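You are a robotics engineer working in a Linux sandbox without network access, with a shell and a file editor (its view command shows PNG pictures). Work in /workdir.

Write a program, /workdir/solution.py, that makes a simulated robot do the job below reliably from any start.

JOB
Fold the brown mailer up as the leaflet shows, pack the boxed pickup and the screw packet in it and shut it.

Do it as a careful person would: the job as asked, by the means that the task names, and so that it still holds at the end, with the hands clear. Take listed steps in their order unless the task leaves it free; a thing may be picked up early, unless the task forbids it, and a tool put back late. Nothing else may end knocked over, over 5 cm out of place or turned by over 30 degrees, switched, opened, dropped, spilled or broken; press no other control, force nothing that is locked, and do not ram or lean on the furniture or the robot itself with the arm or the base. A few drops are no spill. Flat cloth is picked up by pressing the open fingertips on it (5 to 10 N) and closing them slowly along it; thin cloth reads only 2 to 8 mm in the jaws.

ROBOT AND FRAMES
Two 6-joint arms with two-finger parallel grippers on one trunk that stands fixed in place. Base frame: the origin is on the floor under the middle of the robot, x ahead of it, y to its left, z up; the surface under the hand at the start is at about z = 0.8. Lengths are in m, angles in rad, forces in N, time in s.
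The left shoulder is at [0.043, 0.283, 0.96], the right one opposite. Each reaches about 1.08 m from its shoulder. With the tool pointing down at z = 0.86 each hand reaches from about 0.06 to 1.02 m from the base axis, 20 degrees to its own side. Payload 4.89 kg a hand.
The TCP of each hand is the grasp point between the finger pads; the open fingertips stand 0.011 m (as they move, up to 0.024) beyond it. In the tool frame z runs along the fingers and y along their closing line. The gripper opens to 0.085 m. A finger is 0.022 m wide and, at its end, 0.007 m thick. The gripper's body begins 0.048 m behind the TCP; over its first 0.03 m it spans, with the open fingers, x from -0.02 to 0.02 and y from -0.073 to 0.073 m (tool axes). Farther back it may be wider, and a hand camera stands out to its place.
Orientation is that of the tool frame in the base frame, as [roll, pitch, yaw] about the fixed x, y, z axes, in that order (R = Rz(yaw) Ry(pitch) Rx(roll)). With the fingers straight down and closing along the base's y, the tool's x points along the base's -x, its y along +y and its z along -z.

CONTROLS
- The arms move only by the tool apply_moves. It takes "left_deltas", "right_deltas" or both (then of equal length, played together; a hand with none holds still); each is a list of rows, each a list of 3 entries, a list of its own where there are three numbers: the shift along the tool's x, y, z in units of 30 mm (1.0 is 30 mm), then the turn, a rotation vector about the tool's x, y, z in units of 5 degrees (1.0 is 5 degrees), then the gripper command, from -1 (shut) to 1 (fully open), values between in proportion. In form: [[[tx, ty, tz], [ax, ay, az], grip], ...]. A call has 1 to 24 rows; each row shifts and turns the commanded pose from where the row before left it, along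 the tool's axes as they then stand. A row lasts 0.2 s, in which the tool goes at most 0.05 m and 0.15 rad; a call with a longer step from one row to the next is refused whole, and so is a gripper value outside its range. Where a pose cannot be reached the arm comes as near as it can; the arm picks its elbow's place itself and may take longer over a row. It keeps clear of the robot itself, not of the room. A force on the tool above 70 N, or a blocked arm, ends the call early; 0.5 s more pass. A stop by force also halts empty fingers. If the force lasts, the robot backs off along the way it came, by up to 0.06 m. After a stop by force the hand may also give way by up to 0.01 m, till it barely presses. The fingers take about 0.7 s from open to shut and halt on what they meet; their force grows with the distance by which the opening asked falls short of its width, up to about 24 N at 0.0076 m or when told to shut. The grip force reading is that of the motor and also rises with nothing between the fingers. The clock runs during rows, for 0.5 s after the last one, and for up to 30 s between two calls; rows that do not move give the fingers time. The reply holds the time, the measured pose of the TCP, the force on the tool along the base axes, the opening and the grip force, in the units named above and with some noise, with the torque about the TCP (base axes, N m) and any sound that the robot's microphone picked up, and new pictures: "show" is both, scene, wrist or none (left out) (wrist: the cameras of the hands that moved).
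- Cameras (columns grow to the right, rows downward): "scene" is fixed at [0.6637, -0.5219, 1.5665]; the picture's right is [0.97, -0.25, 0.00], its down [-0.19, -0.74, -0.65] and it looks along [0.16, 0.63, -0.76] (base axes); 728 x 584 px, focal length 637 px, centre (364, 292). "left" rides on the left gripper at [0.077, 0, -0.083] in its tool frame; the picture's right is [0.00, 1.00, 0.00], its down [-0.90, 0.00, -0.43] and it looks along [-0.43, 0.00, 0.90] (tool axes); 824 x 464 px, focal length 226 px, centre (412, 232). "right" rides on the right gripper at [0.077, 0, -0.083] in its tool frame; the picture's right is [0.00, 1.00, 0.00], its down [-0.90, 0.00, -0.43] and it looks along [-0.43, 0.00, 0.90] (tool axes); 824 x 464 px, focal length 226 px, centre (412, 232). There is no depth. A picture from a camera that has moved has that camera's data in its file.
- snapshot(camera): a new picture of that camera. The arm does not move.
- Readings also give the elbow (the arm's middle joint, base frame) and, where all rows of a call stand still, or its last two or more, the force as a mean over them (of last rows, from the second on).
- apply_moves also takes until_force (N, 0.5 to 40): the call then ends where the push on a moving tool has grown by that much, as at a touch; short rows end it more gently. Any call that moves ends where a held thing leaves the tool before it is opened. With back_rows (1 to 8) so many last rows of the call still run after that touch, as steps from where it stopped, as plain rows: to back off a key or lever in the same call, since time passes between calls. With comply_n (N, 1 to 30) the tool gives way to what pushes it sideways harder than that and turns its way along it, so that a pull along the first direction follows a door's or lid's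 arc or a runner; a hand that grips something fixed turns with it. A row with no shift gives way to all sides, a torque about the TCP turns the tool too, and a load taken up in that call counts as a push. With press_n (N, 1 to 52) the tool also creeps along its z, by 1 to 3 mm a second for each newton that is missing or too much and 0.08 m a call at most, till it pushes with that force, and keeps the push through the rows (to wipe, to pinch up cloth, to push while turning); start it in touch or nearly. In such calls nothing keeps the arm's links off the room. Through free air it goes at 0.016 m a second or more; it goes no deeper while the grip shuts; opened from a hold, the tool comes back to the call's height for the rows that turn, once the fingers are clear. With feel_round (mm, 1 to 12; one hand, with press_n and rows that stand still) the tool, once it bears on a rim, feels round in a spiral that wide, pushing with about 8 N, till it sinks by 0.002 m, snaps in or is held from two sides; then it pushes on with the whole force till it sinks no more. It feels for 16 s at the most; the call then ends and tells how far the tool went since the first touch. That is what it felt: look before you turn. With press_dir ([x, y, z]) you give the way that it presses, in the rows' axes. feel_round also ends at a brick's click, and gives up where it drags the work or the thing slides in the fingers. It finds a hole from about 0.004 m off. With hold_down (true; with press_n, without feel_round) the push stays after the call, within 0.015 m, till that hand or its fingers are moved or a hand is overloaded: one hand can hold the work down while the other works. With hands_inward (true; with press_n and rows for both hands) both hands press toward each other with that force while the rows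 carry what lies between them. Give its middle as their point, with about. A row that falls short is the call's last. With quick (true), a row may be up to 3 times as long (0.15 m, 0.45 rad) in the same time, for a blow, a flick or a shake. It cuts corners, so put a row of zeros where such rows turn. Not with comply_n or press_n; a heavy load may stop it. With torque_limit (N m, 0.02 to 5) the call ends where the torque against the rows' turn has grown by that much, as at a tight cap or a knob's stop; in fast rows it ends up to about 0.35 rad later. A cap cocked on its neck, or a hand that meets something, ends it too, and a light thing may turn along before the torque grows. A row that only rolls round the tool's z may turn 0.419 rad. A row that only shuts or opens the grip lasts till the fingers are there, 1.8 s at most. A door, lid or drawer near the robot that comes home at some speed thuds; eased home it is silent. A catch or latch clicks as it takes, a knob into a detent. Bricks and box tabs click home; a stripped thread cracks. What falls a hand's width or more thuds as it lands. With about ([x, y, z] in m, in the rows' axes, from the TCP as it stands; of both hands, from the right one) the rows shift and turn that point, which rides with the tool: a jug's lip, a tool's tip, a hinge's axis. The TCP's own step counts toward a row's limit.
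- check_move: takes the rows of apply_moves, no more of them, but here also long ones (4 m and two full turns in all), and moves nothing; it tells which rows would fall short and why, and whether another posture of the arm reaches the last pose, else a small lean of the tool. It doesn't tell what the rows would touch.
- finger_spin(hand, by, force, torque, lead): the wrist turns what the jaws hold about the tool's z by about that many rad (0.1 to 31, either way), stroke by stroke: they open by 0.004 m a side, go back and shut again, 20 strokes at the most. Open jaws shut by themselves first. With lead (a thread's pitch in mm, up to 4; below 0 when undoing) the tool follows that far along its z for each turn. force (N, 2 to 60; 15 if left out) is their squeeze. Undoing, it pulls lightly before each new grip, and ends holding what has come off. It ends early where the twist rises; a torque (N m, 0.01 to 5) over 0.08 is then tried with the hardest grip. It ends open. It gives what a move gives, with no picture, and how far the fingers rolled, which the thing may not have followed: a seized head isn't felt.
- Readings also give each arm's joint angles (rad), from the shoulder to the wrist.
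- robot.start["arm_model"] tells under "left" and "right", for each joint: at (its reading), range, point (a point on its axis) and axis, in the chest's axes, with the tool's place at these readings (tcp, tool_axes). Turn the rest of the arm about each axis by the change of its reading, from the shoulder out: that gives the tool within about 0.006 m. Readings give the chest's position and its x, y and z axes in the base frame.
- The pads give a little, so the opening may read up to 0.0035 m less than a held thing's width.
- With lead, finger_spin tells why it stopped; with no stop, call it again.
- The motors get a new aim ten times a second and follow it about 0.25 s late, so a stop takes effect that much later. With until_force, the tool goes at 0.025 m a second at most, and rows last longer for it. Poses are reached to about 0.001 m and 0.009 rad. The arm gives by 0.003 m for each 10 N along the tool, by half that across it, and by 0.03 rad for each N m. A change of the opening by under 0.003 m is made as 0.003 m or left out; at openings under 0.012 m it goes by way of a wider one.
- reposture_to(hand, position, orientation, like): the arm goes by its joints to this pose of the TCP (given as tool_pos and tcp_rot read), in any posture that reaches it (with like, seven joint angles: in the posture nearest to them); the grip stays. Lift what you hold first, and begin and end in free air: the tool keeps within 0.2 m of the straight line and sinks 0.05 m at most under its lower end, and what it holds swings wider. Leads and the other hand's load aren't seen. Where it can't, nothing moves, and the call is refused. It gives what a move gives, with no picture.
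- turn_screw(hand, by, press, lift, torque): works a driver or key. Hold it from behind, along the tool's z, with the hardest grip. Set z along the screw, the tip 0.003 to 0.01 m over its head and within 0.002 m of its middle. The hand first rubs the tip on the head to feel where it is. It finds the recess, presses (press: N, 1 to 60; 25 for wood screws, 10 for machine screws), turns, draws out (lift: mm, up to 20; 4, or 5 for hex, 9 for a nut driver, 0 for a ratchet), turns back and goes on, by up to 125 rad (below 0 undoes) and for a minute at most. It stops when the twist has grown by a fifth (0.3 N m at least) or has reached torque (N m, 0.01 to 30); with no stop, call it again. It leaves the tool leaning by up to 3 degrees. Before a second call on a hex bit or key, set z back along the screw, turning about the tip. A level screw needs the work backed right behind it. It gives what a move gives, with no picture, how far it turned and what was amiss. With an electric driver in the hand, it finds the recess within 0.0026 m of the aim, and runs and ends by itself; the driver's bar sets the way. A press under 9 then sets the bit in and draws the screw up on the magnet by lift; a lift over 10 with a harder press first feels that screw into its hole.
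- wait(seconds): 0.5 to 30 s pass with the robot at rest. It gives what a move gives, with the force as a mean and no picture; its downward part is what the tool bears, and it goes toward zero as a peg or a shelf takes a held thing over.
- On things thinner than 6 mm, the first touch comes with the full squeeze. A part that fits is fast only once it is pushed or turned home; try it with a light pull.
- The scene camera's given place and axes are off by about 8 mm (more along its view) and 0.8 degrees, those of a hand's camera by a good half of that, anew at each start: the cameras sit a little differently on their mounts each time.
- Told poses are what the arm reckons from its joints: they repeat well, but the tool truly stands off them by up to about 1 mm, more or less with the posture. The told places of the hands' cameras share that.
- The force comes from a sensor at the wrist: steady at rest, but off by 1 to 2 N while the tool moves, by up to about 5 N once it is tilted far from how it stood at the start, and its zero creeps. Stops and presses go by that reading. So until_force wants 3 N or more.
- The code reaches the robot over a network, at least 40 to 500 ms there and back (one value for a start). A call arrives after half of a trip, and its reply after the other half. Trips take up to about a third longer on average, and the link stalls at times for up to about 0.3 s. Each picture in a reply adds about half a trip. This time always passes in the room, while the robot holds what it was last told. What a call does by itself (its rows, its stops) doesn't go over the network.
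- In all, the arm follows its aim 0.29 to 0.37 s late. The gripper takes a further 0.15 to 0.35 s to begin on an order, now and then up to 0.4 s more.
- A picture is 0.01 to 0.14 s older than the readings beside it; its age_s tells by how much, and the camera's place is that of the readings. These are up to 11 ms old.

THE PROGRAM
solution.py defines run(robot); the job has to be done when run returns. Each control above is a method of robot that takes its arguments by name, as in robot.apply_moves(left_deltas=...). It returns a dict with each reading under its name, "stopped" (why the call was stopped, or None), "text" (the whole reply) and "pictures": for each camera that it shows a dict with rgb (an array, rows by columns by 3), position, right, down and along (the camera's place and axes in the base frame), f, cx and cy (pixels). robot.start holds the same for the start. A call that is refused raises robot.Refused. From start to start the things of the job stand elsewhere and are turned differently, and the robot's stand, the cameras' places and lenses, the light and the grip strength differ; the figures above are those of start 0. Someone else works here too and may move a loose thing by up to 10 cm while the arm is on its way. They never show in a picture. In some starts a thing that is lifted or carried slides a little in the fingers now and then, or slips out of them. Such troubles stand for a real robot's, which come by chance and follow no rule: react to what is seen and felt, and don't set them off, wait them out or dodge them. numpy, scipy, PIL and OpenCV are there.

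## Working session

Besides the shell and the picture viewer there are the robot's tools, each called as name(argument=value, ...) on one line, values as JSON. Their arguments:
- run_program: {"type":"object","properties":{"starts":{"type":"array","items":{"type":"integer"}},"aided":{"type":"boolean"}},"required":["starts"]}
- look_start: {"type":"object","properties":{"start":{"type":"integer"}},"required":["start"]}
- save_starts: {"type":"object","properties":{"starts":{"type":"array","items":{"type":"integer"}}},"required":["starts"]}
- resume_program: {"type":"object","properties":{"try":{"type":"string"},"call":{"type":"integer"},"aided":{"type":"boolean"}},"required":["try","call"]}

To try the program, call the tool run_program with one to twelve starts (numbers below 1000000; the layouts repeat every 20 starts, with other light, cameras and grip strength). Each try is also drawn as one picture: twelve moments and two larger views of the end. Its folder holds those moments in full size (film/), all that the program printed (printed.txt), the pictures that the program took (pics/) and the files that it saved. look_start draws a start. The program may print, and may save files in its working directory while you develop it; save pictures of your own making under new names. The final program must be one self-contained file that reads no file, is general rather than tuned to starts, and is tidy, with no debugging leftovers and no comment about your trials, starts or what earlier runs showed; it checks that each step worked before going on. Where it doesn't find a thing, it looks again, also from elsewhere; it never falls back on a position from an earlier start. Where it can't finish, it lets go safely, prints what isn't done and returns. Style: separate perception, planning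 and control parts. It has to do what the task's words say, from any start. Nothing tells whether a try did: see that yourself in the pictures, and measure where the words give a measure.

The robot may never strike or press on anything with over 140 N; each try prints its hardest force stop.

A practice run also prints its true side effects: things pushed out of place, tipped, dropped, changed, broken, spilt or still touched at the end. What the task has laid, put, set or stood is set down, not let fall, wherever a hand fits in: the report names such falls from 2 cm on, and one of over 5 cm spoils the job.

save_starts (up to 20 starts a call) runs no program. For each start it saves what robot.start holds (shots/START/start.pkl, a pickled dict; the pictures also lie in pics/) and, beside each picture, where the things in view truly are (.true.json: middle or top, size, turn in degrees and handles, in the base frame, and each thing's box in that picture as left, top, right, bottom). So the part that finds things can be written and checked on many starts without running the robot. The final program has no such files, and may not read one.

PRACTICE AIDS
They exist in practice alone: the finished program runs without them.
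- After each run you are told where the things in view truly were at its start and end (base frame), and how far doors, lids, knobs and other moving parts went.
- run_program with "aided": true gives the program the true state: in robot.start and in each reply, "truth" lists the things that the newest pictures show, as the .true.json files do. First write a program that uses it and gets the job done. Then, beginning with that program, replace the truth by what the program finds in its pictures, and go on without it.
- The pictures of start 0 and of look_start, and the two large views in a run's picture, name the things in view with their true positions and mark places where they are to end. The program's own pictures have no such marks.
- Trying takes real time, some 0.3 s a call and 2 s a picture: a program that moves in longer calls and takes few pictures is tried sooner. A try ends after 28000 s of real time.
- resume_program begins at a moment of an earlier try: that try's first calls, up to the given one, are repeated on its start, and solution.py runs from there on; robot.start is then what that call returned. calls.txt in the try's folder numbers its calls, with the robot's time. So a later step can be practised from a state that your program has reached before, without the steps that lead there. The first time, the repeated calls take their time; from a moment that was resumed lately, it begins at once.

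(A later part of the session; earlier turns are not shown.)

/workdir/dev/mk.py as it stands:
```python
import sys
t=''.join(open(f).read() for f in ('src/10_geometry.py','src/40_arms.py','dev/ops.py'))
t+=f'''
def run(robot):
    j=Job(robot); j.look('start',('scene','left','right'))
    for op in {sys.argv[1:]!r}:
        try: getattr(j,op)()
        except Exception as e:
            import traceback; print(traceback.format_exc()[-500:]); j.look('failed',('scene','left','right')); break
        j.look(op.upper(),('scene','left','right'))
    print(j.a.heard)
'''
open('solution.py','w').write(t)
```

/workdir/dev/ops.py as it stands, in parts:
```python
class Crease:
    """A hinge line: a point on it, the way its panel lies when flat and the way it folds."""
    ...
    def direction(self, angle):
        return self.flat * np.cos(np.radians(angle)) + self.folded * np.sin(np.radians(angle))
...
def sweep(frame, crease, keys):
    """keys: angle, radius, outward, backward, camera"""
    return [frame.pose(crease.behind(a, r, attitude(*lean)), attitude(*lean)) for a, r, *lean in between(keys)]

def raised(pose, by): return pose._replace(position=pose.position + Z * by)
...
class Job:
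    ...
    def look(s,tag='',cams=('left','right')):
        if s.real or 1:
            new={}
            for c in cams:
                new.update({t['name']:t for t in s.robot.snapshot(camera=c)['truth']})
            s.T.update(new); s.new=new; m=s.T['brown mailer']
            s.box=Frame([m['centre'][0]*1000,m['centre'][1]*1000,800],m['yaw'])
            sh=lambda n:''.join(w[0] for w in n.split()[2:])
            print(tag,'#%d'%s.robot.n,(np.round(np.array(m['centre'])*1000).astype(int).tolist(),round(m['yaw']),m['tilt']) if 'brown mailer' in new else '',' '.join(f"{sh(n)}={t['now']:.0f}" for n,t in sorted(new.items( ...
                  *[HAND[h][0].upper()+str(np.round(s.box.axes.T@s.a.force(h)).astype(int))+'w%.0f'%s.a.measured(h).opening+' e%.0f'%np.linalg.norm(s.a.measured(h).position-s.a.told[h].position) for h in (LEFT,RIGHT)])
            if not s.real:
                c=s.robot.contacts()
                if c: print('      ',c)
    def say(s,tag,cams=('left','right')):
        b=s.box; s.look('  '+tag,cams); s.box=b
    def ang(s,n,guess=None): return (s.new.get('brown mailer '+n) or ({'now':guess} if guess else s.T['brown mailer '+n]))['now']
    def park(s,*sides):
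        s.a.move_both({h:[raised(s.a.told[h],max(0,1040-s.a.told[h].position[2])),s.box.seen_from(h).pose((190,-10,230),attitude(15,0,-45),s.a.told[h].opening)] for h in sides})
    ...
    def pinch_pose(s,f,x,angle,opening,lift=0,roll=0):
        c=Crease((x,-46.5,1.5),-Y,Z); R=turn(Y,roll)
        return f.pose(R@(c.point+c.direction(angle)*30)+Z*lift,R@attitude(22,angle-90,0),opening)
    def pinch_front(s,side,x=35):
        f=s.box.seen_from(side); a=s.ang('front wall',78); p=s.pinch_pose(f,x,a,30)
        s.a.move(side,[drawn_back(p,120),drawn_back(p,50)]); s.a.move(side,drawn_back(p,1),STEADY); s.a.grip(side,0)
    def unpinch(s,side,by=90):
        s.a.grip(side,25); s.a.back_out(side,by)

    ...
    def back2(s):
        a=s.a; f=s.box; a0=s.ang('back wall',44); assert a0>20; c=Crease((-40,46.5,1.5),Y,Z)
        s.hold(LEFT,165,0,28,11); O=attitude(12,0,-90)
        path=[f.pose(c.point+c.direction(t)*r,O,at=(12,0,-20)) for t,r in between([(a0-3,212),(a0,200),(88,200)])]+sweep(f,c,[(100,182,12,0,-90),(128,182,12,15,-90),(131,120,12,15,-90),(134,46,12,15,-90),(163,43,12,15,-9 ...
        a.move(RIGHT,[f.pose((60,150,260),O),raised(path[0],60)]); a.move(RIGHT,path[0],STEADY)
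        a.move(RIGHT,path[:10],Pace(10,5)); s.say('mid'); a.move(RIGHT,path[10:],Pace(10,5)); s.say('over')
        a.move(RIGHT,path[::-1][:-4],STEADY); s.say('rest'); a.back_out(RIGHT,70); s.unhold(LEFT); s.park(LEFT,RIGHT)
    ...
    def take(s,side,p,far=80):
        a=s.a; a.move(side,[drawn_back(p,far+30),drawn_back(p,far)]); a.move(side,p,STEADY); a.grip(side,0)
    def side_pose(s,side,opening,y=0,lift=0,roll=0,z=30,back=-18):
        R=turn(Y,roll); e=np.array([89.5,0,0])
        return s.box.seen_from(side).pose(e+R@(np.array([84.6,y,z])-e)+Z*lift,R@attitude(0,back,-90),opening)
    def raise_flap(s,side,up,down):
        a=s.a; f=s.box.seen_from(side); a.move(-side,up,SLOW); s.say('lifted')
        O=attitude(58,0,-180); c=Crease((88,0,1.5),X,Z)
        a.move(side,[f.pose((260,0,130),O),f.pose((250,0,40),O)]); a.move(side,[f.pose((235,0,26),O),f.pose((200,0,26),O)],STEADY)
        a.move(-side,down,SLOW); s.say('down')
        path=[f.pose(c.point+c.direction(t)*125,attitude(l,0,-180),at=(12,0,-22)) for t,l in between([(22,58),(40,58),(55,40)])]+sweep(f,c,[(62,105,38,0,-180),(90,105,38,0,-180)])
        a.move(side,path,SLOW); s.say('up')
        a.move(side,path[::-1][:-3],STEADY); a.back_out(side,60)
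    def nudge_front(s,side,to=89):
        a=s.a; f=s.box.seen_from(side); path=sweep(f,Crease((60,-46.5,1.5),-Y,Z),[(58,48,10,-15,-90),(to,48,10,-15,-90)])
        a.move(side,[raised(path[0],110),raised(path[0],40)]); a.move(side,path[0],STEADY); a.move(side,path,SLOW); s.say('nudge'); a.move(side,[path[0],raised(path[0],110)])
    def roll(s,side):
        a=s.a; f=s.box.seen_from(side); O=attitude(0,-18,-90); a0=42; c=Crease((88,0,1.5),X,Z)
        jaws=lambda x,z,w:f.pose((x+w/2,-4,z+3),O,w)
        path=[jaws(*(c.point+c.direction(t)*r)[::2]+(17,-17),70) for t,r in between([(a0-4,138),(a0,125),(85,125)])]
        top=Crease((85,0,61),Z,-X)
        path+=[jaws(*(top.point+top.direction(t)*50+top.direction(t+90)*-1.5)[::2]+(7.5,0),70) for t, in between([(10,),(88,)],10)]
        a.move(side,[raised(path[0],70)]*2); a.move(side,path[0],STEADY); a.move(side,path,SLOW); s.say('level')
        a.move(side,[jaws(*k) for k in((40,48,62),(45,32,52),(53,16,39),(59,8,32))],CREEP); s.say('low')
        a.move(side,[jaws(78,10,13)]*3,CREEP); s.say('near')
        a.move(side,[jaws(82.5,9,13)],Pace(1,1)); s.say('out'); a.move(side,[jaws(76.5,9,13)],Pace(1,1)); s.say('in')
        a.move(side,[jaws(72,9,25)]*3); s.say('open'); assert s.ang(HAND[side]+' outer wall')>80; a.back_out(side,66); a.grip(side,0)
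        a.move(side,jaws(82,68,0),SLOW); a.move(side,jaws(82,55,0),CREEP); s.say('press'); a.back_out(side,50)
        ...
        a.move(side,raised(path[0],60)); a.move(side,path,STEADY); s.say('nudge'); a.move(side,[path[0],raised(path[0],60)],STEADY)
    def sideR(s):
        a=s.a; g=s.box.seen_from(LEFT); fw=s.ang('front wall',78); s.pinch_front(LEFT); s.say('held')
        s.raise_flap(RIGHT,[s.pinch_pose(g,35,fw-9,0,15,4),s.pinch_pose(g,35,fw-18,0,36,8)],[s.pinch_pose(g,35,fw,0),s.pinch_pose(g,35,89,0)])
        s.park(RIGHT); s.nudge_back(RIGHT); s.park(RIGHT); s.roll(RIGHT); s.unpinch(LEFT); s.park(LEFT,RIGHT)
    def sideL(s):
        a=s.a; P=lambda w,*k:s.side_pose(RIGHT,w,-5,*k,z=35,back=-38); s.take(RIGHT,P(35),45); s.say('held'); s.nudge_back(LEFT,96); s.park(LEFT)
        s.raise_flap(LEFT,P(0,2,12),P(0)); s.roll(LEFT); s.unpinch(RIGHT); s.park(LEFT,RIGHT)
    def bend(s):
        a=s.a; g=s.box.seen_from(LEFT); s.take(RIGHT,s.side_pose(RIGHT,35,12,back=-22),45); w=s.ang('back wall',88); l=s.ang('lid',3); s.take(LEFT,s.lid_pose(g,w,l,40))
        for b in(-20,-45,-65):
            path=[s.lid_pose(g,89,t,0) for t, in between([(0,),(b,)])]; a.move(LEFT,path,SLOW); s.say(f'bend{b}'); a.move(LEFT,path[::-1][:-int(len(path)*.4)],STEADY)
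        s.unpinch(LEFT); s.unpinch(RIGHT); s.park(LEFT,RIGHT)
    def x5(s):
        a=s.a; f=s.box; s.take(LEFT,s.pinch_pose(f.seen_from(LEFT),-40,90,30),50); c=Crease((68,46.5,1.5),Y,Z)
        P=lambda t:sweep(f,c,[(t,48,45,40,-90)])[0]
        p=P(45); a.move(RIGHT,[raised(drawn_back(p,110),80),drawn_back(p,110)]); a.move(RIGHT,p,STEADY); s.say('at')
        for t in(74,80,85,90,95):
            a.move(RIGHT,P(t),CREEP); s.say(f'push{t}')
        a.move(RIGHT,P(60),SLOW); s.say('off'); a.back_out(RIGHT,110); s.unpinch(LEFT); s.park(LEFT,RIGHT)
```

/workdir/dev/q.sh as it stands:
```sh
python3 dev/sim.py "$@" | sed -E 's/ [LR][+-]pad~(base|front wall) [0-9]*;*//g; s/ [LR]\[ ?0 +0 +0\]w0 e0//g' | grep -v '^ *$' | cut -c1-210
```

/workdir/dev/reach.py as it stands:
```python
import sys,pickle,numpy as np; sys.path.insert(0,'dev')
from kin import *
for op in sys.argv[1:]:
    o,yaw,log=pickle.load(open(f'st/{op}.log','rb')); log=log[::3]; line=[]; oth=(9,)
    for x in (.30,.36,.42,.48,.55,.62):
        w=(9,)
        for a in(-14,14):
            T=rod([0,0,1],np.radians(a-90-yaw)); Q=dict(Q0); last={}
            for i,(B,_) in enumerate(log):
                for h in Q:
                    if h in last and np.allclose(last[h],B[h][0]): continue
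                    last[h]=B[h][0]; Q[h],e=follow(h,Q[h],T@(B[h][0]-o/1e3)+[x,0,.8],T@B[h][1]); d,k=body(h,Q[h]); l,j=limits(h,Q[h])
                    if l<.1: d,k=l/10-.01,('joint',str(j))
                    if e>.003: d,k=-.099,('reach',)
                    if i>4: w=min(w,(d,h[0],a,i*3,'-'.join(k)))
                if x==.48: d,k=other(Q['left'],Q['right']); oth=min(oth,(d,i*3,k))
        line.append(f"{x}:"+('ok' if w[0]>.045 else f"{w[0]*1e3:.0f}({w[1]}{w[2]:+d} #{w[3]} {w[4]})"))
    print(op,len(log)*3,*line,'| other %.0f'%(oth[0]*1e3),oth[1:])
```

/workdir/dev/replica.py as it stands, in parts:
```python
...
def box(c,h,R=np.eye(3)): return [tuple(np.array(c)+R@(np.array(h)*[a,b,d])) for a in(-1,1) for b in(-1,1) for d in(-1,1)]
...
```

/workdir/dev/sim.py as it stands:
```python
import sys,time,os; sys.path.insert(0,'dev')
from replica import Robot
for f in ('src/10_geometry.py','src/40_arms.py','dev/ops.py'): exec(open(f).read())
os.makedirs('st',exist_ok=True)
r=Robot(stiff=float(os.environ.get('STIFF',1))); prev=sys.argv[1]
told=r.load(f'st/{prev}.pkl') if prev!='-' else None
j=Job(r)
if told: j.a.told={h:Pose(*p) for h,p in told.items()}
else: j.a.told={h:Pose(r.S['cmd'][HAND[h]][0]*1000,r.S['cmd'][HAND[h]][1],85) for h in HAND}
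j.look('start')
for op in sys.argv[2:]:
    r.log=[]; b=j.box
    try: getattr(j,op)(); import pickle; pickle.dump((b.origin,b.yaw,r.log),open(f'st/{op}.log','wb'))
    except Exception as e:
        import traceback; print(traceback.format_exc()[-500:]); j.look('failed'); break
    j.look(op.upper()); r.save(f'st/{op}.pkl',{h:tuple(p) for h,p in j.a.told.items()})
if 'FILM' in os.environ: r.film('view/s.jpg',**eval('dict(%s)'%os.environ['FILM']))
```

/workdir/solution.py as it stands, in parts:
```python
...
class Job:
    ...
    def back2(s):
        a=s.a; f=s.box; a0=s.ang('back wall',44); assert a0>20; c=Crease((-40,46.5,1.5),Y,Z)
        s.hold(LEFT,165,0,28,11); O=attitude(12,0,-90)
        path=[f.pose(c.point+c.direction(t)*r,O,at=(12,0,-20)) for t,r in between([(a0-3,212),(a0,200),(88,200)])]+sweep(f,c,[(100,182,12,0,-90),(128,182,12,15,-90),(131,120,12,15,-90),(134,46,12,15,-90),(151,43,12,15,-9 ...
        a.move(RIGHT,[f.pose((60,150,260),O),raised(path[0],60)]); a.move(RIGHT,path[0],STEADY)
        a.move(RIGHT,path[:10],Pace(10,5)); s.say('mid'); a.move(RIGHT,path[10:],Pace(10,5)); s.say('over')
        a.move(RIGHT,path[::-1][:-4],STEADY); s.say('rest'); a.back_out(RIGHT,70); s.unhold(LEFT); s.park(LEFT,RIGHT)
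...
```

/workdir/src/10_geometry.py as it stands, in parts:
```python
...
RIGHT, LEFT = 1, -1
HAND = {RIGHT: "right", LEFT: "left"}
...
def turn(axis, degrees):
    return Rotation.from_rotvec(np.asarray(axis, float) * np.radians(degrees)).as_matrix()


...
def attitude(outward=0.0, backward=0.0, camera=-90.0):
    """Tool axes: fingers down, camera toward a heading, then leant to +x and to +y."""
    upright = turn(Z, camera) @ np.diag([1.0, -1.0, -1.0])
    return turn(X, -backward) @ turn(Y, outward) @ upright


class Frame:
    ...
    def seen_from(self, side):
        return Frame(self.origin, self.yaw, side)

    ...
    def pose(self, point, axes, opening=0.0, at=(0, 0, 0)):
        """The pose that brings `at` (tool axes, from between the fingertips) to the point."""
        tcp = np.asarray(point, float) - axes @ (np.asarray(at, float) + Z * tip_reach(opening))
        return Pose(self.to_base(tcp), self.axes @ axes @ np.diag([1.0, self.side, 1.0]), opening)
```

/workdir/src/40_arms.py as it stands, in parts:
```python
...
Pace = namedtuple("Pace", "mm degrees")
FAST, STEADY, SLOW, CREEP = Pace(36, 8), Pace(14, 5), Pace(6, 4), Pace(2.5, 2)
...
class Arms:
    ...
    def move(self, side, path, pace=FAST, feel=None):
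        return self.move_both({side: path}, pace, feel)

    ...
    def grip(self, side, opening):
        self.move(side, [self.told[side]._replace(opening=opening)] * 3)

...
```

```bash
cd /workdir && sed -i 's/s.side_pose(RIGHT,w,-5,\*k,z=35,back=-38)/s.side_pose(RIGHT,w,2,*k,z=41,back=-40)/' dev/ops.py && sh dev/q.sh sideR sideL bend 2>&1 | sed -E 's/ [lr][fb]e=[789][0-9]//g' | grep -E "^(SIDEL|BEND|  bend)" -A1| cut -c1-190; python3 dev/reach.py earsR sideR sideL bend; python3 dev/mk.py back2 carry earsR earsL sideR sideL bend
```

```text
SIDEL #73 ([534, -32, 802], -95, 0) bw=77 fw=77 liw=99 low=89 lwt=80 riw=99 row=89 rwt=80 R[0 0 0]w23 e0
       L+pad~left outer wall 13; L+pad~left wall top 31; L-pad~left inner wall 27; R+link~right inner wall 3; R+pad~right inner wall 40; R-pad~right outer wall 46
  bend-20 #83 ([533, -31, 802], -95, 0) bw=83 fw=77 liw=99 low=89 lwt=80 l=-9 riw=104 row=89 rwt=76 tf=-2 L[ 2  1 -3]w3 e0 R[-3 -1  4]w9 e1
       L+pad~lid 28; L+pad~tuck flap 2; L-pad~lid 26; L-pad~tuck flap 9; R+pad~right inner wall 35; R-pad~right outer wall 32
  bend-45 #88 ([532, -32, 803], -94, 2) bw=82 fw=78 liw=99 low=89 lwt=80 l=-33 riw=104 row=89 rwt=77 tf=-2 L[-2  5  4]w3 e2 R[ 0 -3  1]w9 e1
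       L+pad~lid 28; L-pad~lid 22; L-pad~tuck flap 10; R+pad~right inner wall 30; R-pad~right outer wall 33
  bend-65 #94 ([530, -32, 805], -94, 4) bw=85 fw=78 liw=99 low=89 lwt=80 l=-55 riw=104 row=89 rwt=76 L[-2  5  2]w3 e2 R[ 1 -4  1]w9 e1
       L+pad~lid 29; L+pad~tuck flap 3; L-pad~lid 25; L-pad~tuck flap 10; R+pad~right inner wall 32; R-pad~right outer wall 30
BEND #103 ([534, -32, 802], -95, 0) bw=87 fw=78 liw=99 low=89 lwt=80 l=-24 riw=100 row=89 rwt=79 L[0 0 0]w23 e0 R[0 0 0]w23 e0
       L+pad~lid 27; L-pad~lid 25; L-pad~tuck flap 10; R+pad~right inner wall 28; R-pad~right outer wall 30
earsR 201 0.3:-99(r-14 #27 reach) 0.36:-32(r-14 #33 joint-2) 0.42:-18(r-14 #30 joint-2) 0.48:-4(r-14 #30 joint-2) 0.55:ok 0.62:ok | other 28 (150, ('cam', 'knuckle'))
sideR 312 0.3:-99(r-14 #39 reach) 0.36:-35(r-14 #39 knuckle-sh) 0.42:-6(r-14 #57 joint-2) 0.48:ok 0.55:ok 0.62:ok | other 29 (288, ('cam', 'knuckle'))
sideL 288 0.3:-99(l+14 #78 reach) 0.36:-36(l+14 #78 knuckle-sh) 0.42:-5(l+14 #90 joint-2) 0.48:ok 0.55:ok 0.62:ok | other 17 (216, ('knuckle', 'knuckle'))
bend 153 0.3:ok 0.36:ok 0.42:ok 0.48:-99(l-14 #105 reach) 0.55:-99(l-14 #69 reach) 0.62:-171(l+14 #150 joint-2) | other 81 (36, ('fingers', 'knuckle'))
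```

```bash
cd /workdir && python3 - <<'E'
t=open('dev/ops.py').read()
t=t.replace("((40,48,62),(45,32,52),(53,16,39),(59,8,32))","((40,48,76),(45,32,66),(53,16,50),(59,8,38))")
a=t.index("    def bend(s):"); b=t.index("    def x5(s):")
t=t[:a]+'''    def bend(s):
        a=s.a; g=s.box.seen_from(LEFT); s.take(RIGHT,s.side_pose(RIGHT,35,14,z=32,back=-25),45)
        c=Crease((40,46.5,60.5),Z,Y); path=sweep(g,c,[(-14,125,12,-25,-90),(30,125,12,-10,-90),(68,122,12,0,-90)])
        a.move(LEFT,[raised(path[0],70)]); a.grip(LEFT,0); a.move(LEFT,path[0],STEADY); a.move(LEFT,path[:8],Pace(10,5)); s.say('half'); a.move(LEFT,path[8:],Pace(10,5)); s.say('bent')
        a.move(LEFT,path[::-1][:-4],STEADY); s.say('free'); s.unpinch(RIGHT); s.park(LEFT,RIGHT)
'''
open('dev/ops.py','w').write(t)
E
sh dev/q.sh sideR sideL bend 2>&1 | sed -E 's/ [lr][fb]e=[789][0-9]//g' | grep -E "^(SIDEL|BEND|  ben|  fre)" -A1| cut -c1-190; python3 dev/reach.py sideL bend; python3 dev/mk.py back2 carry earsR earsL sideR sideL bend
```

```text
SIDEL #73 ([446, 114, 983], -139, 40) bw=77 fw=76 liw=120 low=90 lwt=60 riw=100 row=89 rwt=79 L[ 0  0 -2]w9 e0 R[0 0 0]w23 e0
       L+pad~left outer wall 34; L-pad~left inner wall 31; R+link~front wall 8; R+link~right inner wall 8; R+pad~right inner wall 29; R-pad~right outer wall 37
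--
  bent #87 ([565, 154, 848], -143, 84) bw=84 fw=77 liw=60 low=42 lwt=38 riw=100 row=89 rwt=79
  free #91 ([565, 154, 848], -143, 84) bw=84 fw=77 liw=60 low=42 lwt=38 riw=100 row=89 rwt=79
BEND #97 ([565, 155, 848], -143, 84) bw=84 fw=77 liw=60 low=42 lwt=38 riw=100 row=89 rwt=79 R[0 0 0]w23 e0
sideL 288 0.3:-99(l+14 #78 reach) 0.36:-36(l+14 #78 knuckle-sh) 0.42:-5(l+14 #90 joint-2) 0.48:ok 0.55:ok 0.62:ok | other 23 (216, ('knuckle', 'knuckle'))
bend 93 0.3:ok 0.36:ok 0.42:ok 0.48:ok 0.55:ok 0.62:ok | other 59 (84, ('cam', 'knuckle'))
```

resume_program(try="023_start13", call=101, aided=true)

```text
start 13: the program ran to its end; ended at 540 s after 193 calls; force stops 0; side effects: order box right inner is still touched; picture: runs/024_start13/film.png
truly, at the start (base frame, m): brown mailer middle [0.629, -0.102, 0.801], turned -83.0 degrees; boxed pickup middle [0.871, 0.053, 0.809], turned -164.0 degrees; brown mailer inside top [0.633, -0.101, 0.803], turned -83.0 degrees; screw packet middle [0.763, -0.382, 0.808], turned -101.0 degrees; brown mailer right front ear middle [0.567, -0.215, 0.801], turned to -0.0 degrees (shut 90.0, open 0.0); brown mailer right inner wall middle [0.65, -0.283, 0.801], turned to -0.0 degrees (shut 90.0, open 0.0); brown mailer right wall top middle [0.647, -0.252, 0.801], turned to -0.0 degrees (shut 90.0, open 0.0); brown mailer right outer wall middle [0.643, -0.219, 0.801], turned to -0.0 degrees (shut 90.0, open 0.0); brown mailer front wall middle [0.554, -0.11, 0.801], turned to -0.0 degrees (shut 90.0, open 0.0); brown mailer right back ear middle [0.715, -0.197, 0.801], turned to 0.0 degrees (shut 90.0, open 0.0); felt polishing block middle [0.539, -0.557, 0.818], turned -104.0 degrees; brown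 mailer back wall middle [0.705, -0.093, 0.801], turned to -0.0 degrees (shut 90.0, open 0.0); brown mailer right lid wing middle [0.79, -0.182, 0.801], turned to 0.0 degrees (shut 90.0, open 0.0); brown mailer left front ear middle [0.543, -0.006, 0.801], turned to -0.0 degrees (shut 90.0, open 0.0); brown mailer left outer wall middle [0.616, 0.015, 0.801], turned to -0.0 degrees (shut 90.0, open 0.0); brown mailer lid middle [0.779, -0.084, 0.801], turned to -0.0 degrees (shut 90.0, open 0.0)
truly, at the end (base frame, m): brown mailer middle [0.557, 0.037, 0.802], turned -92.0 degrees; boxed pickup middle [0.871, 0.053, 0.809], turned -164.0 degrees; brown mailer inside top [0.561, 0.037, 0.803], turned -92.0 degrees; screw packet middle [0.763, -0.382, 0.808], turned -101.0 degrees; brown mailer front wall middle [0.501, 0.039, 0.829], turned to 71.4 degrees (shut 90.0, open 0.0); brown mailer right inner wall middle [0.551, -0.115, 0.838], turned to 54.3 degrees (shut 90.0, open 0.0); brown mailer right wall top middle [0.552, -0.113, 0.807], turned to 32.2 degrees (shut 90.0, open 0.0); brown mailer right front ear middle [0.516, -0.054, 0.834], turned to 66.4 degrees (shut 90.0, open 0.0); brown mailer left front ear middle [0.523, 0.125, 0.834], turned to 85.0 degrees (shut 90.0, open 0.0); brown mailer right outer wall middle [0.553, -0.081, 0.803], turned to 3.3 degrees (shut 90.0, open 0.0); brown mailer back wall middle [0.609, 0.036, 0.831], turned to 78.1 degrees (shut 90.0, open 0.0); brown mailer left back ear middle [0.592, 0.122, 0.833], turned to 87.7 degrees (shut 90.0, open 0.0); brown mailer right back ear middle [0.587, -0.054, 0.833], turned to 73.6 degrees (shut 90.0, open 0.0); brown mailer left outer wall middle [0.561, 0.155, 0.802], turned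 to 0.1 degrees (shut 90.0, open 0.0); brown mailer lid middle [0.624, 0.035, 0.904], turned to 1.3 degrees (shut 90.0, open 0.0); brown mailer right lid wing middle [0.62, -0.063, 0.903], turned to 0.0 degrees (shut 90.0, open 0.0)
truly, parts that move: brown mailer right front ear turns from 90 (shut) to 0 (open) degrees: -0 at the start, -1.7 to 161.1 on the way, 66.4 at the end; brown mailer right inner wall turns from 90 (shut) to 0 (open) degrees: -0 at the start, -0 to 111.4 on the way, 54.3 at the end; brown mailer right wall top turns from 90 (shut) to 0 (open) degrees: -0 at the start, -0 to 71.6 on the way, 32.2 at the end; brown mailer right outer wall turns from 90 (shut) to 0 (open) degrees: -0 at the start, -0 to 90.4 on the way, 3.3 at the end; brown mailer front wall turns from 90 (shut) to 0 (open) degrees: -0 at the start, -0 to 90.8 on the way, 71.4 at the end; brown mailer right back ear turns from 90 (shut) to 0 (open) degrees: 0 at the start, -14.1 to 162.7 on the way, 73.6 at the end; brown mailer back wall turns from 90 (shut) to 0 (open) degrees: -0 at the start, -0 to 145.3 on the way, 78.1 at the end; brown mailer right lid wing turns from 90 (shut) to 0 (open) degrees: 0 at the start, 0 to 0 on the way, 0 at the end
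w=89 lbe=88 lfe=85 rbe=89 rfe=89 riw=110 row=90 rwt=67 L[0 0 1]w3 e1 R[ 1  0 -1]w13 e2
  open #131 ([531, -30, 802], -92, 0) bw=78 fw=89 lbe=88 lfe=85 rbe=89 rfe=89 riw=105 row=89 rwt=66 L[1 0 1]w3 e1 R[ 0 -1 -1]w25 e2
  press #137 ([531, -29, 802], -92, 0) bw=77 fw=89 lbe=88 lfe=85 rbe=88 rfe=85 riw=74 row=51 rwt=44 L[-1  0 -1]w3 e1 R[ 1 -3 16]w0 e8
SIDER #144 ([531, -29, 801], -92, 0) lbe=88 lfe=85 rbe=85 rfe=85 riw=64 row=51 rwt=40 L[-1 -1  0]w25 e1 R[0 0 1]w0 e3
  held #149 ([557, 37, 802], -92, 0) bw=75 fw=71 lfe=85 rbe=74 rfe=66 riw=57 row=2 rwt=31 L[-1 -1  0]w25 e1 R[ 1 -1  0]w3 e2
  nudge #153 ([555, 37, 803], -91, 0) bw=93 fw=71 lbe=88 l=14 rbe=74 rfe=66 riw=56 rwt=34 tf=3 L[0 2 0]w0 e2 R[ 1 -2 -1]w3 e2
  lifted #158 ([557, 35, 802], -92, 0) bw=78 fw=71 lfe=85 rbe=74 rfe=66 riw=44 row=6 rwt=28 L[ 1 -1 -1]w0 e1 R[ 2 -1  0]w3 e3
  down #163 ([557, 38, 802], -92, 0) lbe=88 lfe=85 rbe=74 rfe=66 riw=55 row=3 rwt=32 L[1 1 1]w0 e2 R[ 1 -1  0]w3 e3
  up #167 ([557, 37, 802], -92, 0) fw=71 lbe=88 lfe=85 rbe=74 rfe=66 riw=54 row=3 rwt=32 L[0 1 1]w0 e2 R[ 1 -1  0]w3 e3
  level #175 ([557, 37, 802], -92, 0) bw=78 fw=71 lbe=88 lfe=85 rbe=74 rfe=66 riw=54 row=3 rwt=32 L[0 0 0]w70 e2 R[ 1 -1  0]w3 e3
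  low #178 ([557, 37, 802], -92, 0) bw=78 fw=71 lbe=88 lfe=85 rbe=74 rfe=66 riw=54 row=3 rwt=32 L[-1  0  0]w38 e2 R[ 1 -1  0]w3 e3
  near #181 ([557, 37, 802], -92, 0) bw=78 fw=71 lbe=88 lfe=85 rbe=74 rfe=66 riw=54 row=3 rwt=32 L[0 0 0]w13 e3 R[ 1 -1  0]w3 e3
  out #184 ([557, 37, 802], -92, 0) bw=78 fw=71 lbe=88 lfe=85 rbe=74 rfe=66 riw=54 row=3 rwt=32 L[0 0 0]w13 e3 R[ 1 -1  0]w3 e3
  in #187 ([557, 37, 802], -92, 0) bw=78 fw=71 lbe=88 lfe=85 rbe=74 rfe=66 riw=54 row=3 rwt=32 L[-1  0  0]w13 e2 R[ 1 -1  0]w3 e3
  open #190 ([557, 37, 802], -92, 0) bw=78 fw=71 lbe=88 lfe=85 rbe=74 rfe=66 riw=54 row=3 rwt=32 L[-1  0  0]w25 e3 R[ 1 -1  0]w3 e3
tattr(j,op)()
         ~~~~~~~~~~~~~^^
  File "solution.py", line 340, in sideL
    s.raise_flap(LEFT,P(0,2,12),P(0)); s.roll(LEFT); s.unpinch(RIGHT); s.park(LEFT,RIGHT)
                                       ~~~~~~^^^^^^
  File "solution.py", line 328, in roll
    a.move(side,[jaws(72,9,25)]*3); s.say('open'); assert s.ang(HAND[side]+' outer wall')>80; a.back_out(side,66); a.grip(side,0)
                                                          ^^^^^^^^^^^^^^^^^^^^^^^^^^^^^^^^^^
AssertionError

failed #193 ([557, 37, 802], -92, 0) bw=78 fw=71 lbe=88 lfe=85 rbe=74 rfe=66 riw=54 row=3 rwt=32 L[-1  0  0]w25 e3 R[ 1 -1  0]w3 e3
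[]
```

```bash
cd /workdir && head -24 runs/024_start13/printed.txt | sed -E 's/ [lr][fb]e=[8][0-9]//g; s/\(\[[^)]*\)//' | cut -c1-130
```

```text
start #3  lfe=-2 rfe=-2 L[0 0 0]w0 e0 R[ 1 -1  2]w0 e0
  mid #11  bw=84 fw=81 lfe=-2 l=6 L[ 1 -6 28]w0 e10 R[0 1 1]w0 e1
  over #15  bw=145 fw=81 lbe=-14 lfe=-2 rbe=-14 L[ 1 -5 28]w0 e10 R[ 5  6 34]w0 e15
  rest #19  bw=78 fw=81 lbe=-7 lfe=-2 rbe=-7 L[ 1 -6 29]w0 e10 R[0 0 1]w0 e2
BACK2 #25  lbe=-7 lfe=-2 rbe=-7 rfe=-2 L[0 1 1]w0 e1 R[0 0 1]w0 e1
CARRY #36  lbe=-7 lfe=-2 rbe=-7 rfe=-2 L[0 0 0]w25 e1 R[0 0 1]w0 e1
  ear #45  bw=77 fw=73 lbe=-7 lfe=-2 rbe=-7 rfe=161 L[-2 -5 24]w0 e10 R[1 1 2]w0 e2
  ear #53  bw=66 fw=73 lbe=-7 lfe=-2 rbe=162 L[-2 -4 23]w0 e10 R[ 1 -2  0]w0 e2
EARSR #60  lbe=-7 lfe=-2 L[-1  0  1]w0 e1 R[0 0 1]w0 e1
  ear #69  bw=65 fw=73 lbe=-7 lfe=162 L[-1  0  0]w0 e1 R[ 1 -4 23]w0 e10
  ear #77  bw=66 fw=73 lbe=166 L[-1 -2  1]w0 e1 R[ 1 -3 23]w0 e10
EARSL #84  L[0 1 0]w0 e1 R[ 0 -1  0]w0 e0
  held #89  bw=66 fw=77 L[0 0 0]w3 e1 R[0 0 0]w0 e0
  lifted #92  bw=66 fw=60 L[-1  1  0]w3 e1 R[0 0 1]w0 e0
  down #97  bw=66 fw=89 riw=6 row=12 rwt=7 L[-1 -1  2]w3 e1 R[2 0 2]w0 e1
  up #101  bw=66 fw=89 riw=6 row=84 rwt=7 L[-2 -1  1]w3 e1 R[1 0 1]w0 e1
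  nudge #108  bw=93 fw=91 l=5 L[ 0 -1  0]w3 e1 R[1 1 1]w0 e2
  level #116  bw=77 fw=89 rbe=90 rfe=90 riw=16 row=90 rwt=72 L[1 0 0]w3 e1 R[ 1 -1  1]w70 e2
  low #119  bw=78 fw=89 rbe=90 rfe=90 riw=89 row=90 rwt=70 L[1 0 0]w3 e1 R[ 0 -1  0]w38 e2
  near #122  bw=78 fw=89 riw=110 row=90 rwt=69 L[1 0 2]w3 e1 R[-1 -1 -1]w13 e3
  out #125  bw=78 fw=89 rbe=90 rfe=90 riw=111 row=90 rwt=69 L[5 1 1]w3 e1 R[-5 -1  0]w13 e3
  in #128  bw=78 fw=89 riw=110 row=90 rwt=67 L[0 0 1]w3 e1 R[ 1  0 -1]w13 e2
  open #131  bw=78 fw=89 riw=105 row=89 rwt=66 L[1 0 1]w3 e1 R[ 0 -1 -1]w25 e2
  press #137  bw=77 fw=89 riw=74 row=51 rwt=44 L[-1  0 -1]w3 e1 R[ 1 -3 16]w0 e8
```

```bash
cd /workdir && python3 - <<'E'
t=open('dev/ops.py').read()
t=t.replace("((40,48,76),(45,32,66),(53,16,50),(59,8,38))","((42,48,80),(45,32,74),(53,17,57),(59,11,44))")
t=t.replace("[jaws(78,10,13)]*3","[jaws(78,15,13)]*3").replace("[jaws(82.5,9,13)]","[jaws(83,14,13),jaws(83,9,13)]").replace("[jaws(76.5,9,13)]","[jaws(77,7,13)]").replace("[jaws(72,9,25)]","[jaws(72,7,25)]").replace("s.ang(HAND[side]+' outer wall')>80","s.ang(HAND[side]+' wall top')+s.ang(HAND[side]+' inner wall')>175")
t=t.replace("(131,120,12,15,-90),(134,46,12,15,-90),(163,43,12,15,-90)","(131,120,12,15,-90),(134,46,12,15,-90),(151,43,12,15,-90)")
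a=t.index("    def sideR(s):"); b=t.index("    def bend(s):")
t=t[:a]+'''    def ear_pose(s,side,wall,opening,lift=0,roll=0):
        c=Crease((85,46.5,1.5),Y,Z); R=turn(Y,roll); e=np.array([88,0,0])
        return s.box.seen_from(side).pose(e+R@(c.point+24*c.direction(wall)+24*c.direction(wall+90)-e)+Z*lift,R@attitude(0,60-wall,-90),opening)
    def sideR(s):
        a=s.a; w=s.ang('back wall',64); s.take(LEFT,s.ear_pose(LEFT,w,34),50); s.say('held')
        s.raise_flap(RIGHT,s.ear_pose(LEFT,w-6,0,2,12),[s.ear_pose(LEFT,w,0),s.ear_pose(LEFT,78,0),s.ear_pose(LEFT,92,0,-1)])
        s.nudge_front(RIGHT,91); s.roll(RIGHT); s.nudge_front(RIGHT,92); s.unpinch(LEFT); s.park(LEFT,RIGHT)
    def sideL(s):
        a=s.a; s.take(RIGHT,s.ear_pose(RIGHT,90,34),50); s.say('held')
        s.raise_flap(LEFT,s.ear_pose(RIGHT,90,0,2,12),s.ear_pose(RIGHT,90,0,-1)); s.roll(LEFT); s.unpinch(RIGHT); s.park(LEFT,RIGHT)
'''+t[b:]
open('dev/ops.py','w').write(t)
E
sh dev/q.sh back1 back2 carry earsR earsL >/dev/null; sh dev/q.sh earsL sideR sideL 2>&1 | sed -E 's/ [lr][fb]e=[789][0-9]//g; s/ [LR][+-]pad~(left back ear) [0-9]*;*//g' | grep -v '^ *$' | cut -c1-170; python3 dev/reach.py sideR sideL
```

```text
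start #2 ([531, -30, 802], -93, 0) bw=65 fw=77
  held #8 ([531, -30, 802], -92, 0) bw=65 fw=77 L[0 0 0]w3 e0
  lifted #12 ([561, -41, 805], -73, 2) bw=59 fw=77 lbe=67 L[ 0  0 -1]w3 e0
  down #18 ([542, -36, 802], -85, 0) bw=92 fw=77 L[0 0 1]w3 e0
  up #23 ([542, -36, 802], -85, 0) bw=91 fw=77 L[0 0 0]w3 e0
  nudge #31 ([542, -36, 802], -85, 0) bw=89 fw=77 L[0 1 1]w3 e0
  level #39 ([543, -37, 802], -84, 0) bw=87 fw=77 L[0 1 1]w3 e0 R[0 0 0]w69 e0
  low #43 ([543, -37, 802], -84, 0) bw=87 fw=77 L[0 1 1]w3 e0 R[0 0 0]w43 e0
  near #47 ([536, -34, 802], -88, 0) bw=86 fw=83 L[0 1 1]w3 e0 R[1 0 0]w11 e0
       R-link~right front ear 4; R-pad~right front ear 4
  out #51 ([536, -34, 802], -88, 0) bw=86 fw=78 L[0 1 1]w3 e0 R[0 0 0]w11 e0
       R-pad~right front ear 1
  in #55 ([535, -34, 802], -89, 0) bw=86 fw=80 L[0 0 1]w3 e0 R[1 0 0]w11 e0
       R-link~right front ear 1; R-pad~right front ear 1
  open #59 ([535, -34, 802], -89, 0) bw=86 fw=77 L[0 1 1]w3 e0 R[0 0 0]w23 e0
Traceback (most recent call last):
  File "/workdir/dev/sim.py", line 13, in <module>
    try: getattr(j,op)(); import pickle; pickle.dump((b.origin,b.yaw,r.log),open(f'st/{op}.log','wb'))
         ~~~~~~~~~~~~~^^
  File "<string>", line 165, in sideR
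  File "<string>", line 153, in roll
AssertionError
failed #62 ([535, -34, 802], -89, 0) bw=86 fw=77 L[0 1 1]w3 e0 R[0 0 0]w23 e0
sideR 312 0.3:-99(r-14 #39 reach) 0.36:-35(r-14 #39 knuckle-sh) 0.42:-6(r-14 #57 joint-2) 0.48:ok 0.55:ok 0.62:ok | other 29 (288, ('cam', 'knuckle'))
sideL 288 0.3:-99(l+14 #78 reach) 0.36:-36(l+14 #78 knuckle-sh) 0.42:-5(l+14 #90 joint-2) 0.48:ok 0.55:ok 0.62:ok | other 23 (216, ('knuckle', 'knuckle'))
```

```bash
cd /workdir && python3 - <<'E'
t=open('dev/ops.py').read()
a=t.index("    def sideR(s):"); b=t.index("    def sideL(s):")
t=t[:a]+'''    def liftR(s):
        a=s.a; g=s.box.seen_from(LEFT); fw=s.ang('front wall',78); s.pinch_front(LEFT)
        s.raise_flap(RIGHT,[s.pinch_pose(g,35,fw-9,0,15,4),s.pinch_pose(g,35,fw-18,0,36,8)],[s.pinch_pose(g,35,fw,0),s.pinch_pose(g,35,89,0)]); s.unpinch(LEFT,70); s.park(RIGHT)
    def sideR(s):
        a=s.a; w=s.ang('back wall',64); s.take(LEFT,s.ear_pose(LEFT,w,34),50); a.move(LEFT,[s.ear_pose(LEFT,78,0),s.ear_pose(LEFT,92,0,-1.5)],SLOW); s.say('held')
        s.roll(RIGHT); s.nudge_front(RIGHT,92); s.unpinch(LEFT); s.park(LEFT,RIGHT)
'''+t[b:]
open('dev/ops.py','w').write(t)
t=open('dev/sim.py').read().replace("print(traceback.format_exc()[-500:])","print(traceback.format_exc()[-130:])"); open('dev/sim.py','w').write(t)
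t=open('dev/mk.py').read().replace("print(traceback.format_exc()[-500:])","print(repr(e)[:200],[(f.name,f.lineno) for f in traceback.extract_tb(e.__traceback__)])"); open('dev/mk.py','w').write(t)
E
sh dev/q.sh earsL liftR >/dev/null; sh dev/q.sh liftR sideR sideL 2>&1 | sed -E 's/ [lr][fb]e=[789][0-9]//g; s/ [LR][+-]pad~(left back ear) [0-9]*;*//g' | grep -v '^ *$' | cut -c1-170; python3 dev/reach.py sideR sideL
```

```text
start #2 ([533, -30, 802], -92, 0) bw=65 fw=77 row=36 L[0 0 0]w23 e0
  held #9 ([533, -30, 802], -92, 0) bw=92 fw=77 row=36 L[0 0 3]w3 e1
  level #16 ([532, -30, 802], -92, 0) bw=90 fw=77 riw=23 row=84 rwt=49 L[0 0 2]w3 e0 R[ 0 -1  2]w67 e1
       R+follower~right inner wall 3; R+pad~right inner wall 6
  low #20 ([534, -32, 802], -90, 0) bw=88 fw=78 riw=77 row=87 rwt=66 L[ 1 -2  3]w3 e1 R[-2  1  2]w45 e1
       R+pad~right inner wall 9
  near #24 ([535, -31, 803], -90, 1) bw=90 fw=78 riw=105 row=89 rwt=75 L[-2  3  2]w3 e1 R[ 3 -3 -1]w15 e1
       R+pad~right inner wall 14; R-link~right outer wall 3; R-pad~right outer wall 17
  out #28 ([535, -34, 802], -90, 0) bw=89 fw=78 riw=103 row=89 rwt=78 L[5 0 0]w3 e1 R[-7  0  4]w16 e2
       R+pad~right inner wall 17; R-pad~right outer wall 14
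  in #32 ([535, -30, 802], -90, 0) bw=90 fw=78 riw=103 row=90 rwt=78 L[-7  3  1]w3 e1 R[10 -3  5]w16 e2
       R+pad~right inner wall 15; R-pad~right outer wall 16
  open #36 ([535, -32, 802], -90, 0) bw=90 fw=78 riw=101 row=89 rwt=78 L[0 0 0]w3 e0 R[0 0 0]w23 e0
  press #43 ([534, -32, 802], -90, 0) bw=89 fw=78 riw=89 row=89 rwt=91 L[1 0 1]w3 e0 R[ 1  9 22]w0 e7
       R-pad~right wall top 27
  nudge #50 ([538, -34, 802], -87, 0) bw=88 fw=80 riw=97 row=89 rwt=82 L[0 1 1]w3 e0
       R-pad~right wall top 11
SIDER #57 ([538, -34, 802], -87, 0) bw=81 fw=80 riw=97 row=89 rwt=82 L[0 0 0]w23 e0
  held #63 ([538, -34, 802], -87, 0) bw=78 fw=80 riw=97 row=89 rwt=84 L[0 0 0]w23 e0 R[-1  0  0]w9 e0
       R+pad~right inner wall 31; R-pad~right outer wall 30
  lifted #67 ([540, -36, 821], -87, 11) bw=75 fw=79 riw=101 row=89 rwt=80 L[0 0 0]w23 e0 R[-1  0  1]w9 e0
       R+pad~right inner wall 73; R-pad~right outer wall 59
  down #73 ([537, -34, 806], -87, 2) bw=70 fw=77 liw=6 low=11 lwt=7 riw=102 row=89 rwt=79 L[ 0  0 -1]w0 e0 R[-1  0  1]w9 e0
       L+pad~left inner wall 1; L-pad~left inner wall 1; R+pad~right inner wall 62; R-pad~right outer wall 58
  up #78 ([535, -34, 809], -87, 8) bw=67 fw=78 liw=5 low=85 lwt=6 riw=103 row=89 rwt=78 L[-1  0  0]w0 e0 R[2 0 2]w9 e0
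       L+pad~left inner wall 1; L-pad~left inner wall 2; R+pad~right inner wall 29; R-pad~right outer wall 28
  level #87 ([539, -34, 802], -87, 0) bw=67 fw=77 liw=19 low=84 lwt=53 riw=102 row=89 rwt=79 L[0 1 2]w67 e1 R[-2 -1 -1]w9 e0
       L+pad~left inner wall 1; L-follower~left inner wall 6; L-pad~left inner wall 3; R+pad~right inner wall 28; R-pad~right outer wall 31
  low #91 ([540, -33, 802], -88, 0) bw=67 fw=77 liw=72 low=87 lwt=71 riw=101 row=89 rwt=80 L[3 0 2]w45 e1 R[-5  0  0]w9 e1
       L-pad~left inner wall 7; R+pad~right inner wall 33; R-pad~right outer wall 29
  near #95 ([540, -34, 803], -88, 1) bw=67 fw=77 liw=102 low=89 lwt=78 riw=100 row=89 rwt=81 L[ 0 -2  0]w16 e0 R[0 2 0]w9 e0
       L+pad~left outer wall 14; L-pad~left inner wall 16; R+pad~right inner wall 31; R-pad~right outer wall 29
  out #99 ([538, -31, 803], -87, 1) bw=66 fw=77 liw=102 low=89 lwt=79 riw=102 row=89 rwt=79 L[15  3 -1]w16 e2 R[-15  -3   0]w9 e2
       L+pad~left outer wall 8; L-pad~left inner wall 35; R+pad~right inner wall 46; R-pad~right outer wall 27
  in #103 ([539, -34, 802], -87, 0) bw=67 fw=77 liw=100 low=89 lwt=80 riw=102 row=89 rwt=78 L[-2  0  2]w16 e1 R[ 3  0 -1]w9 e0
       L+pad~left outer wall 8; L-pad~left inner wall 14; R+pad~right inner wall 34; R-pad~right outer wall 29
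  open #107 ([539, -34, 802], -87, 0) bw=67 fw=77 liw=99 low=89 lwt=80 riw=102 row=89 rwt=79 L[0 0 0]w23 e0 R[1 0 0]w9 e0
       R+pad~right inner wall 26; R-pad~right outer wall 27
  press #114 ([538, -34, 802], -87, 0) bw=66 fw=77 liw=88 low=89 lwt=91 riw=102 row=89 rwt=79 L[ 2 -2 17]w0 e8 R[ 1 -1  0]w9 e0
       L+pad~left wall top 31; R+pad~right inner wall 26; R-pad~right outer wall 27
SIDEL #121 ([539, -35, 802], -87, 0) bw=66 fw=78 liw=97 low=89 lwt=82 riw=98 row=89 rwt=81 R[0 0 0]w23 e0
       L+pad~left wall top 23; R+pad~right inner wall 26; R-pad~right outer wall 32
sideR 195 0.3:43(r-14 #42 w1-base) 0.36:ok 0.42:ok 0.48:ok 0.55:ok 0.62:ok | other 20 (102, ('knuckle', 'knuckle'))
sideL 249 0.3:-99(l+14 #36 reach) 0.36:-36(l+14 #36 knuckle-sh) 0.42:-5(l+14 #48 joint-2) 0.48:ok 0.55:ok 0.62:ok | other 21 (177, ('knuckle', 'knuckle'))
```

```bash
cd /workdir && python3 - <<'E'
t=open('dev/ops.py').read()
t=t.replace("if 'now' in t and abs(t['now'])>1.5 and n.startswith('brown'))","if 'now' in t and abs(t['now'])>2.5 and n.startswith('brown') and not ('ear' in n and 82<t['now']<92))")
open('dev/ops.py','w').write(t)
E
python3 dev/mk.py liftR sideR sideL bend
```

```text
(no output)
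```

resume_program(try="024_start13", call=185, aided=true)

```text
start 13: the program ran to its end; ended at 457 s after 56 calls; force stops 0; side effects: order box lid is still touched; order box right dust is still touched; order box left back ear is still touched; picture: runs/025_start13/film.png
truly, at the start (base frame, m): brown mailer middle [0.629, -0.102, 0.801], turned -83.0 degrees; boxed pickup middle [0.871, 0.053, 0.809], turned -164.0 degrees; brown mailer inside top [0.633, -0.101, 0.803], turned -83.0 degrees; screw packet middle [0.763, -0.382, 0.808], turned -101.0 degrees; brown mailer right front ear middle [0.567, -0.215, 0.801], turned to -0.0 degrees (shut 90.0, open 0.0); brown mailer right inner wall middle [0.65, -0.283, 0.801], turned to -0.0 degrees (shut 90.0, open 0.0); brown mailer right wall top middle [0.647, -0.252, 0.801], turned to -0.0 degrees (shut 90.0, open 0.0); brown mailer right outer wall middle [0.643, -0.219, 0.801], turned to -0.0 degrees (shut 90.0, open 0.0); brown mailer front wall middle [0.554, -0.11, 0.801], turned to -0.0 degrees (shut 90.0, open 0.0); brown mailer right back ear middle [0.715, -0.197, 0.801], turned to 0.0 degrees (shut 90.0, open 0.0); felt polishing block middle [0.539, -0.557, 0.818], turned -104.0 degrees; brown mailer back wall middle [0.705, -0.093, 0.801], turned to -0.0 degrees (shut 90.0, open 0.0); brown mailer right lid wing middle [0.79, -0.182, 0.801], turned to 0.0 degrees (shut 90.0, open 0.0); brown mailer left front ear middle [0.543, -0.006, 0.801], turned to -0.0 degrees (shut 90.0, open 0.0); brown mailer left outer wall middle [0.616, 0.015, 0.801], turned to -0.0 degrees (shut 90.0, open 0.0); brown mailer lid middle [0.779, -0.084, 0.801], turned to -0.0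 degrees (shut 90.0, open 0.0)
truly, at the end (base frame, m): brown mailer middle [0.516, -0.02, 0.802], turned -103.0 degrees; boxed pickup middle [0.871, 0.053, 0.809], turned -164.0 degrees; brown mailer inside top [0.52, -0.021, 0.803], turned -103.0 degrees; screw packet middle [0.763, -0.382, 0.808], turned -101.0 degrees; brown mailer right back ear middle [0.522, -0.111, 0.829], turned to 82.2 degrees (shut 90.0, open 0.0); brown mailer left back ear middle [0.559, 0.054, 0.829], turned to 99.9 degrees (shut 90.0, open 0.0); brown mailer left front ear middle [0.504, 0.071, 0.832], turned to 85.0 degrees (shut 90.0, open 0.0); brown mailer right outer wall middle [0.49, -0.134, 0.809], turned to 15.4 degrees (shut 90.0, open 0.0); brown mailer right front ear middle [0.466, -0.098, 0.832], turned to 84.6 degrees (shut 90.0, open 0.0); brown mailer left outer wall middle [0.541, 0.095, 0.802], turned to 0.5 degrees (shut 90.0, open 0.0); brown mailer right lid wing middle [0.531, -0.124, 0.904], turned to -0.4 degrees (shut 90.0, open 0.0); brown mailer right wall top middle [0.483, -0.165, 0.818], turned to -0.4 degrees (shut 90.0, open 0.0); brown mailer left lid wing middle [0.573, 0.068, 0.904], turned to 0.2 degrees (shut 90.0, open 0.0); brown mailer left wall top middle [0.548, 0.127, 0.802], turned to 1.0 degrees (shut 90.0, open 0.0); brown mailer back wall middle [0.56, -0.03, 0.831], turned to 91.7 degrees (shut 90.0, open 0.0); brown mailer right inner wall middle [0.477, -0.195, 0.826], turned to -0.4 degrees (shut 90.0, open 0.0)
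truly, parts that move: brown mailer right front ear turns from 90 (shut) to 0 (open) degrees: -0 at the start, -1.7 to 161.1 on the way, 84.6 at the end; brown mailer right inner wall turns from 90 (shut) to 0 (open) degrees: -0 at the start, -0.4 to 6.2 on the way, -0.4 at the end; brown mailer right wall top turns from 90 (shut) to 0 (open) degrees: -0 at the start, -0.4 to 7.1 on the way, -0.4 at the end; brown mailer right outer wall turns from 90 (shut) to 0 (open) degrees: -0 at the start, -0 to 83.9 on the way, 15.4 at the end; brown mailer front wall turns from 90 (shut) to 0 (open) degrees: -0 at the start, -0 to 89 on the way, 80.9 at the end; brown mailer right back ear turns from 90 (shut) to 0 (open) degrees: 0 at the start, -14.1 to 162.7 on the way, 82.2 at the end; brown mailer back wall turns from 90 (shut) to 0 (open) degrees: -0 at the start, -0 to 145.3 on the way, 91.7 at the end; brown mailer right lid wing turns from 90 (shut) to 0 (open) degrees: 0 at the start, -1.3 to 0 on the way, -0.4 at the end
start #3 ([531, -30, 801], -92, 0)  L[0 0 0]w0 e0 R[ 0 -1  0]w0 e0
  lifted #9 ([530, -30, 837], -92, 8) bw=66 fw=60 L[-1  1  0]w3 e1 R[ 0 -1  1]w0 e0
  down #14 ([530, -30, 802], -92, 0) bw=66 fw=89 riw=6 row=13 rwt=7 L[-1  0  2]w3 e1 R[1 0 1]w0 e1
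  up #18 ([530, -30, 802], -92, 0) bw=66 fw=89 riw=6 row=84 rwt=7 L[-1  0  1]w3 e1 R[ 1 -1  1]w0 e1
LIFTR #26 ([530, -30, 801], -92, 0) bw=66 fw=82 L[ 0 -1  0]w25 e1 R[0 0 1]w0 e1
  held #32 ([532, -31, 801], -90, 0) bw=92 fw=81 L[0 2 1]w3 e1 R[ 1 -1  2]w0 e1
  level #38 ([518, -18, 802], -102, 0) bw=92 lbe=100 row=39 L[-6  0  1]w3 e2 R[ 7 -1  3]w70 e2
  low #41 ([516, -17, 802], -103, 0) bw=92 lbe=101 row=30 L[-6  1  0]w3 e2 R[ 8 -2 23]w44 e12
  near #44 ([516, -18, 801], -103, 0) bw=92 lbe=101 row=19 L[-3 -1  1]w3 e1 R[ 0 -1  9]w14 e6
  out #47 ([516, -20, 802], -103, 0) bw=92 lbe=100 rbe=81 row=12 L[ 3 -1  1]w3 e1 R[-6 -3 22]w14 e12
  in #50 ([516, -20, 801], -103, 0) bw=92 lbe=100 rbe=82 row=14 L[2 0 0]w3 e1 R[ 8 -3 25]w13 e11
  open #53 ([516, -20, 802], -103, 0) bw=92 lbe=100 row=15 L[3 0 0]w3 e1 R[ 5 -4 26]w25 e12
AssertionError() [('run', 355), ('sideR', 342), ('roll', 328)]
failed #56 ([516, -20, 802], -103, 0) bw=92 lbe=100 row=15 L[3 0 0]w3 e1 R[ 5 -4 26]w25 e12
[]
```

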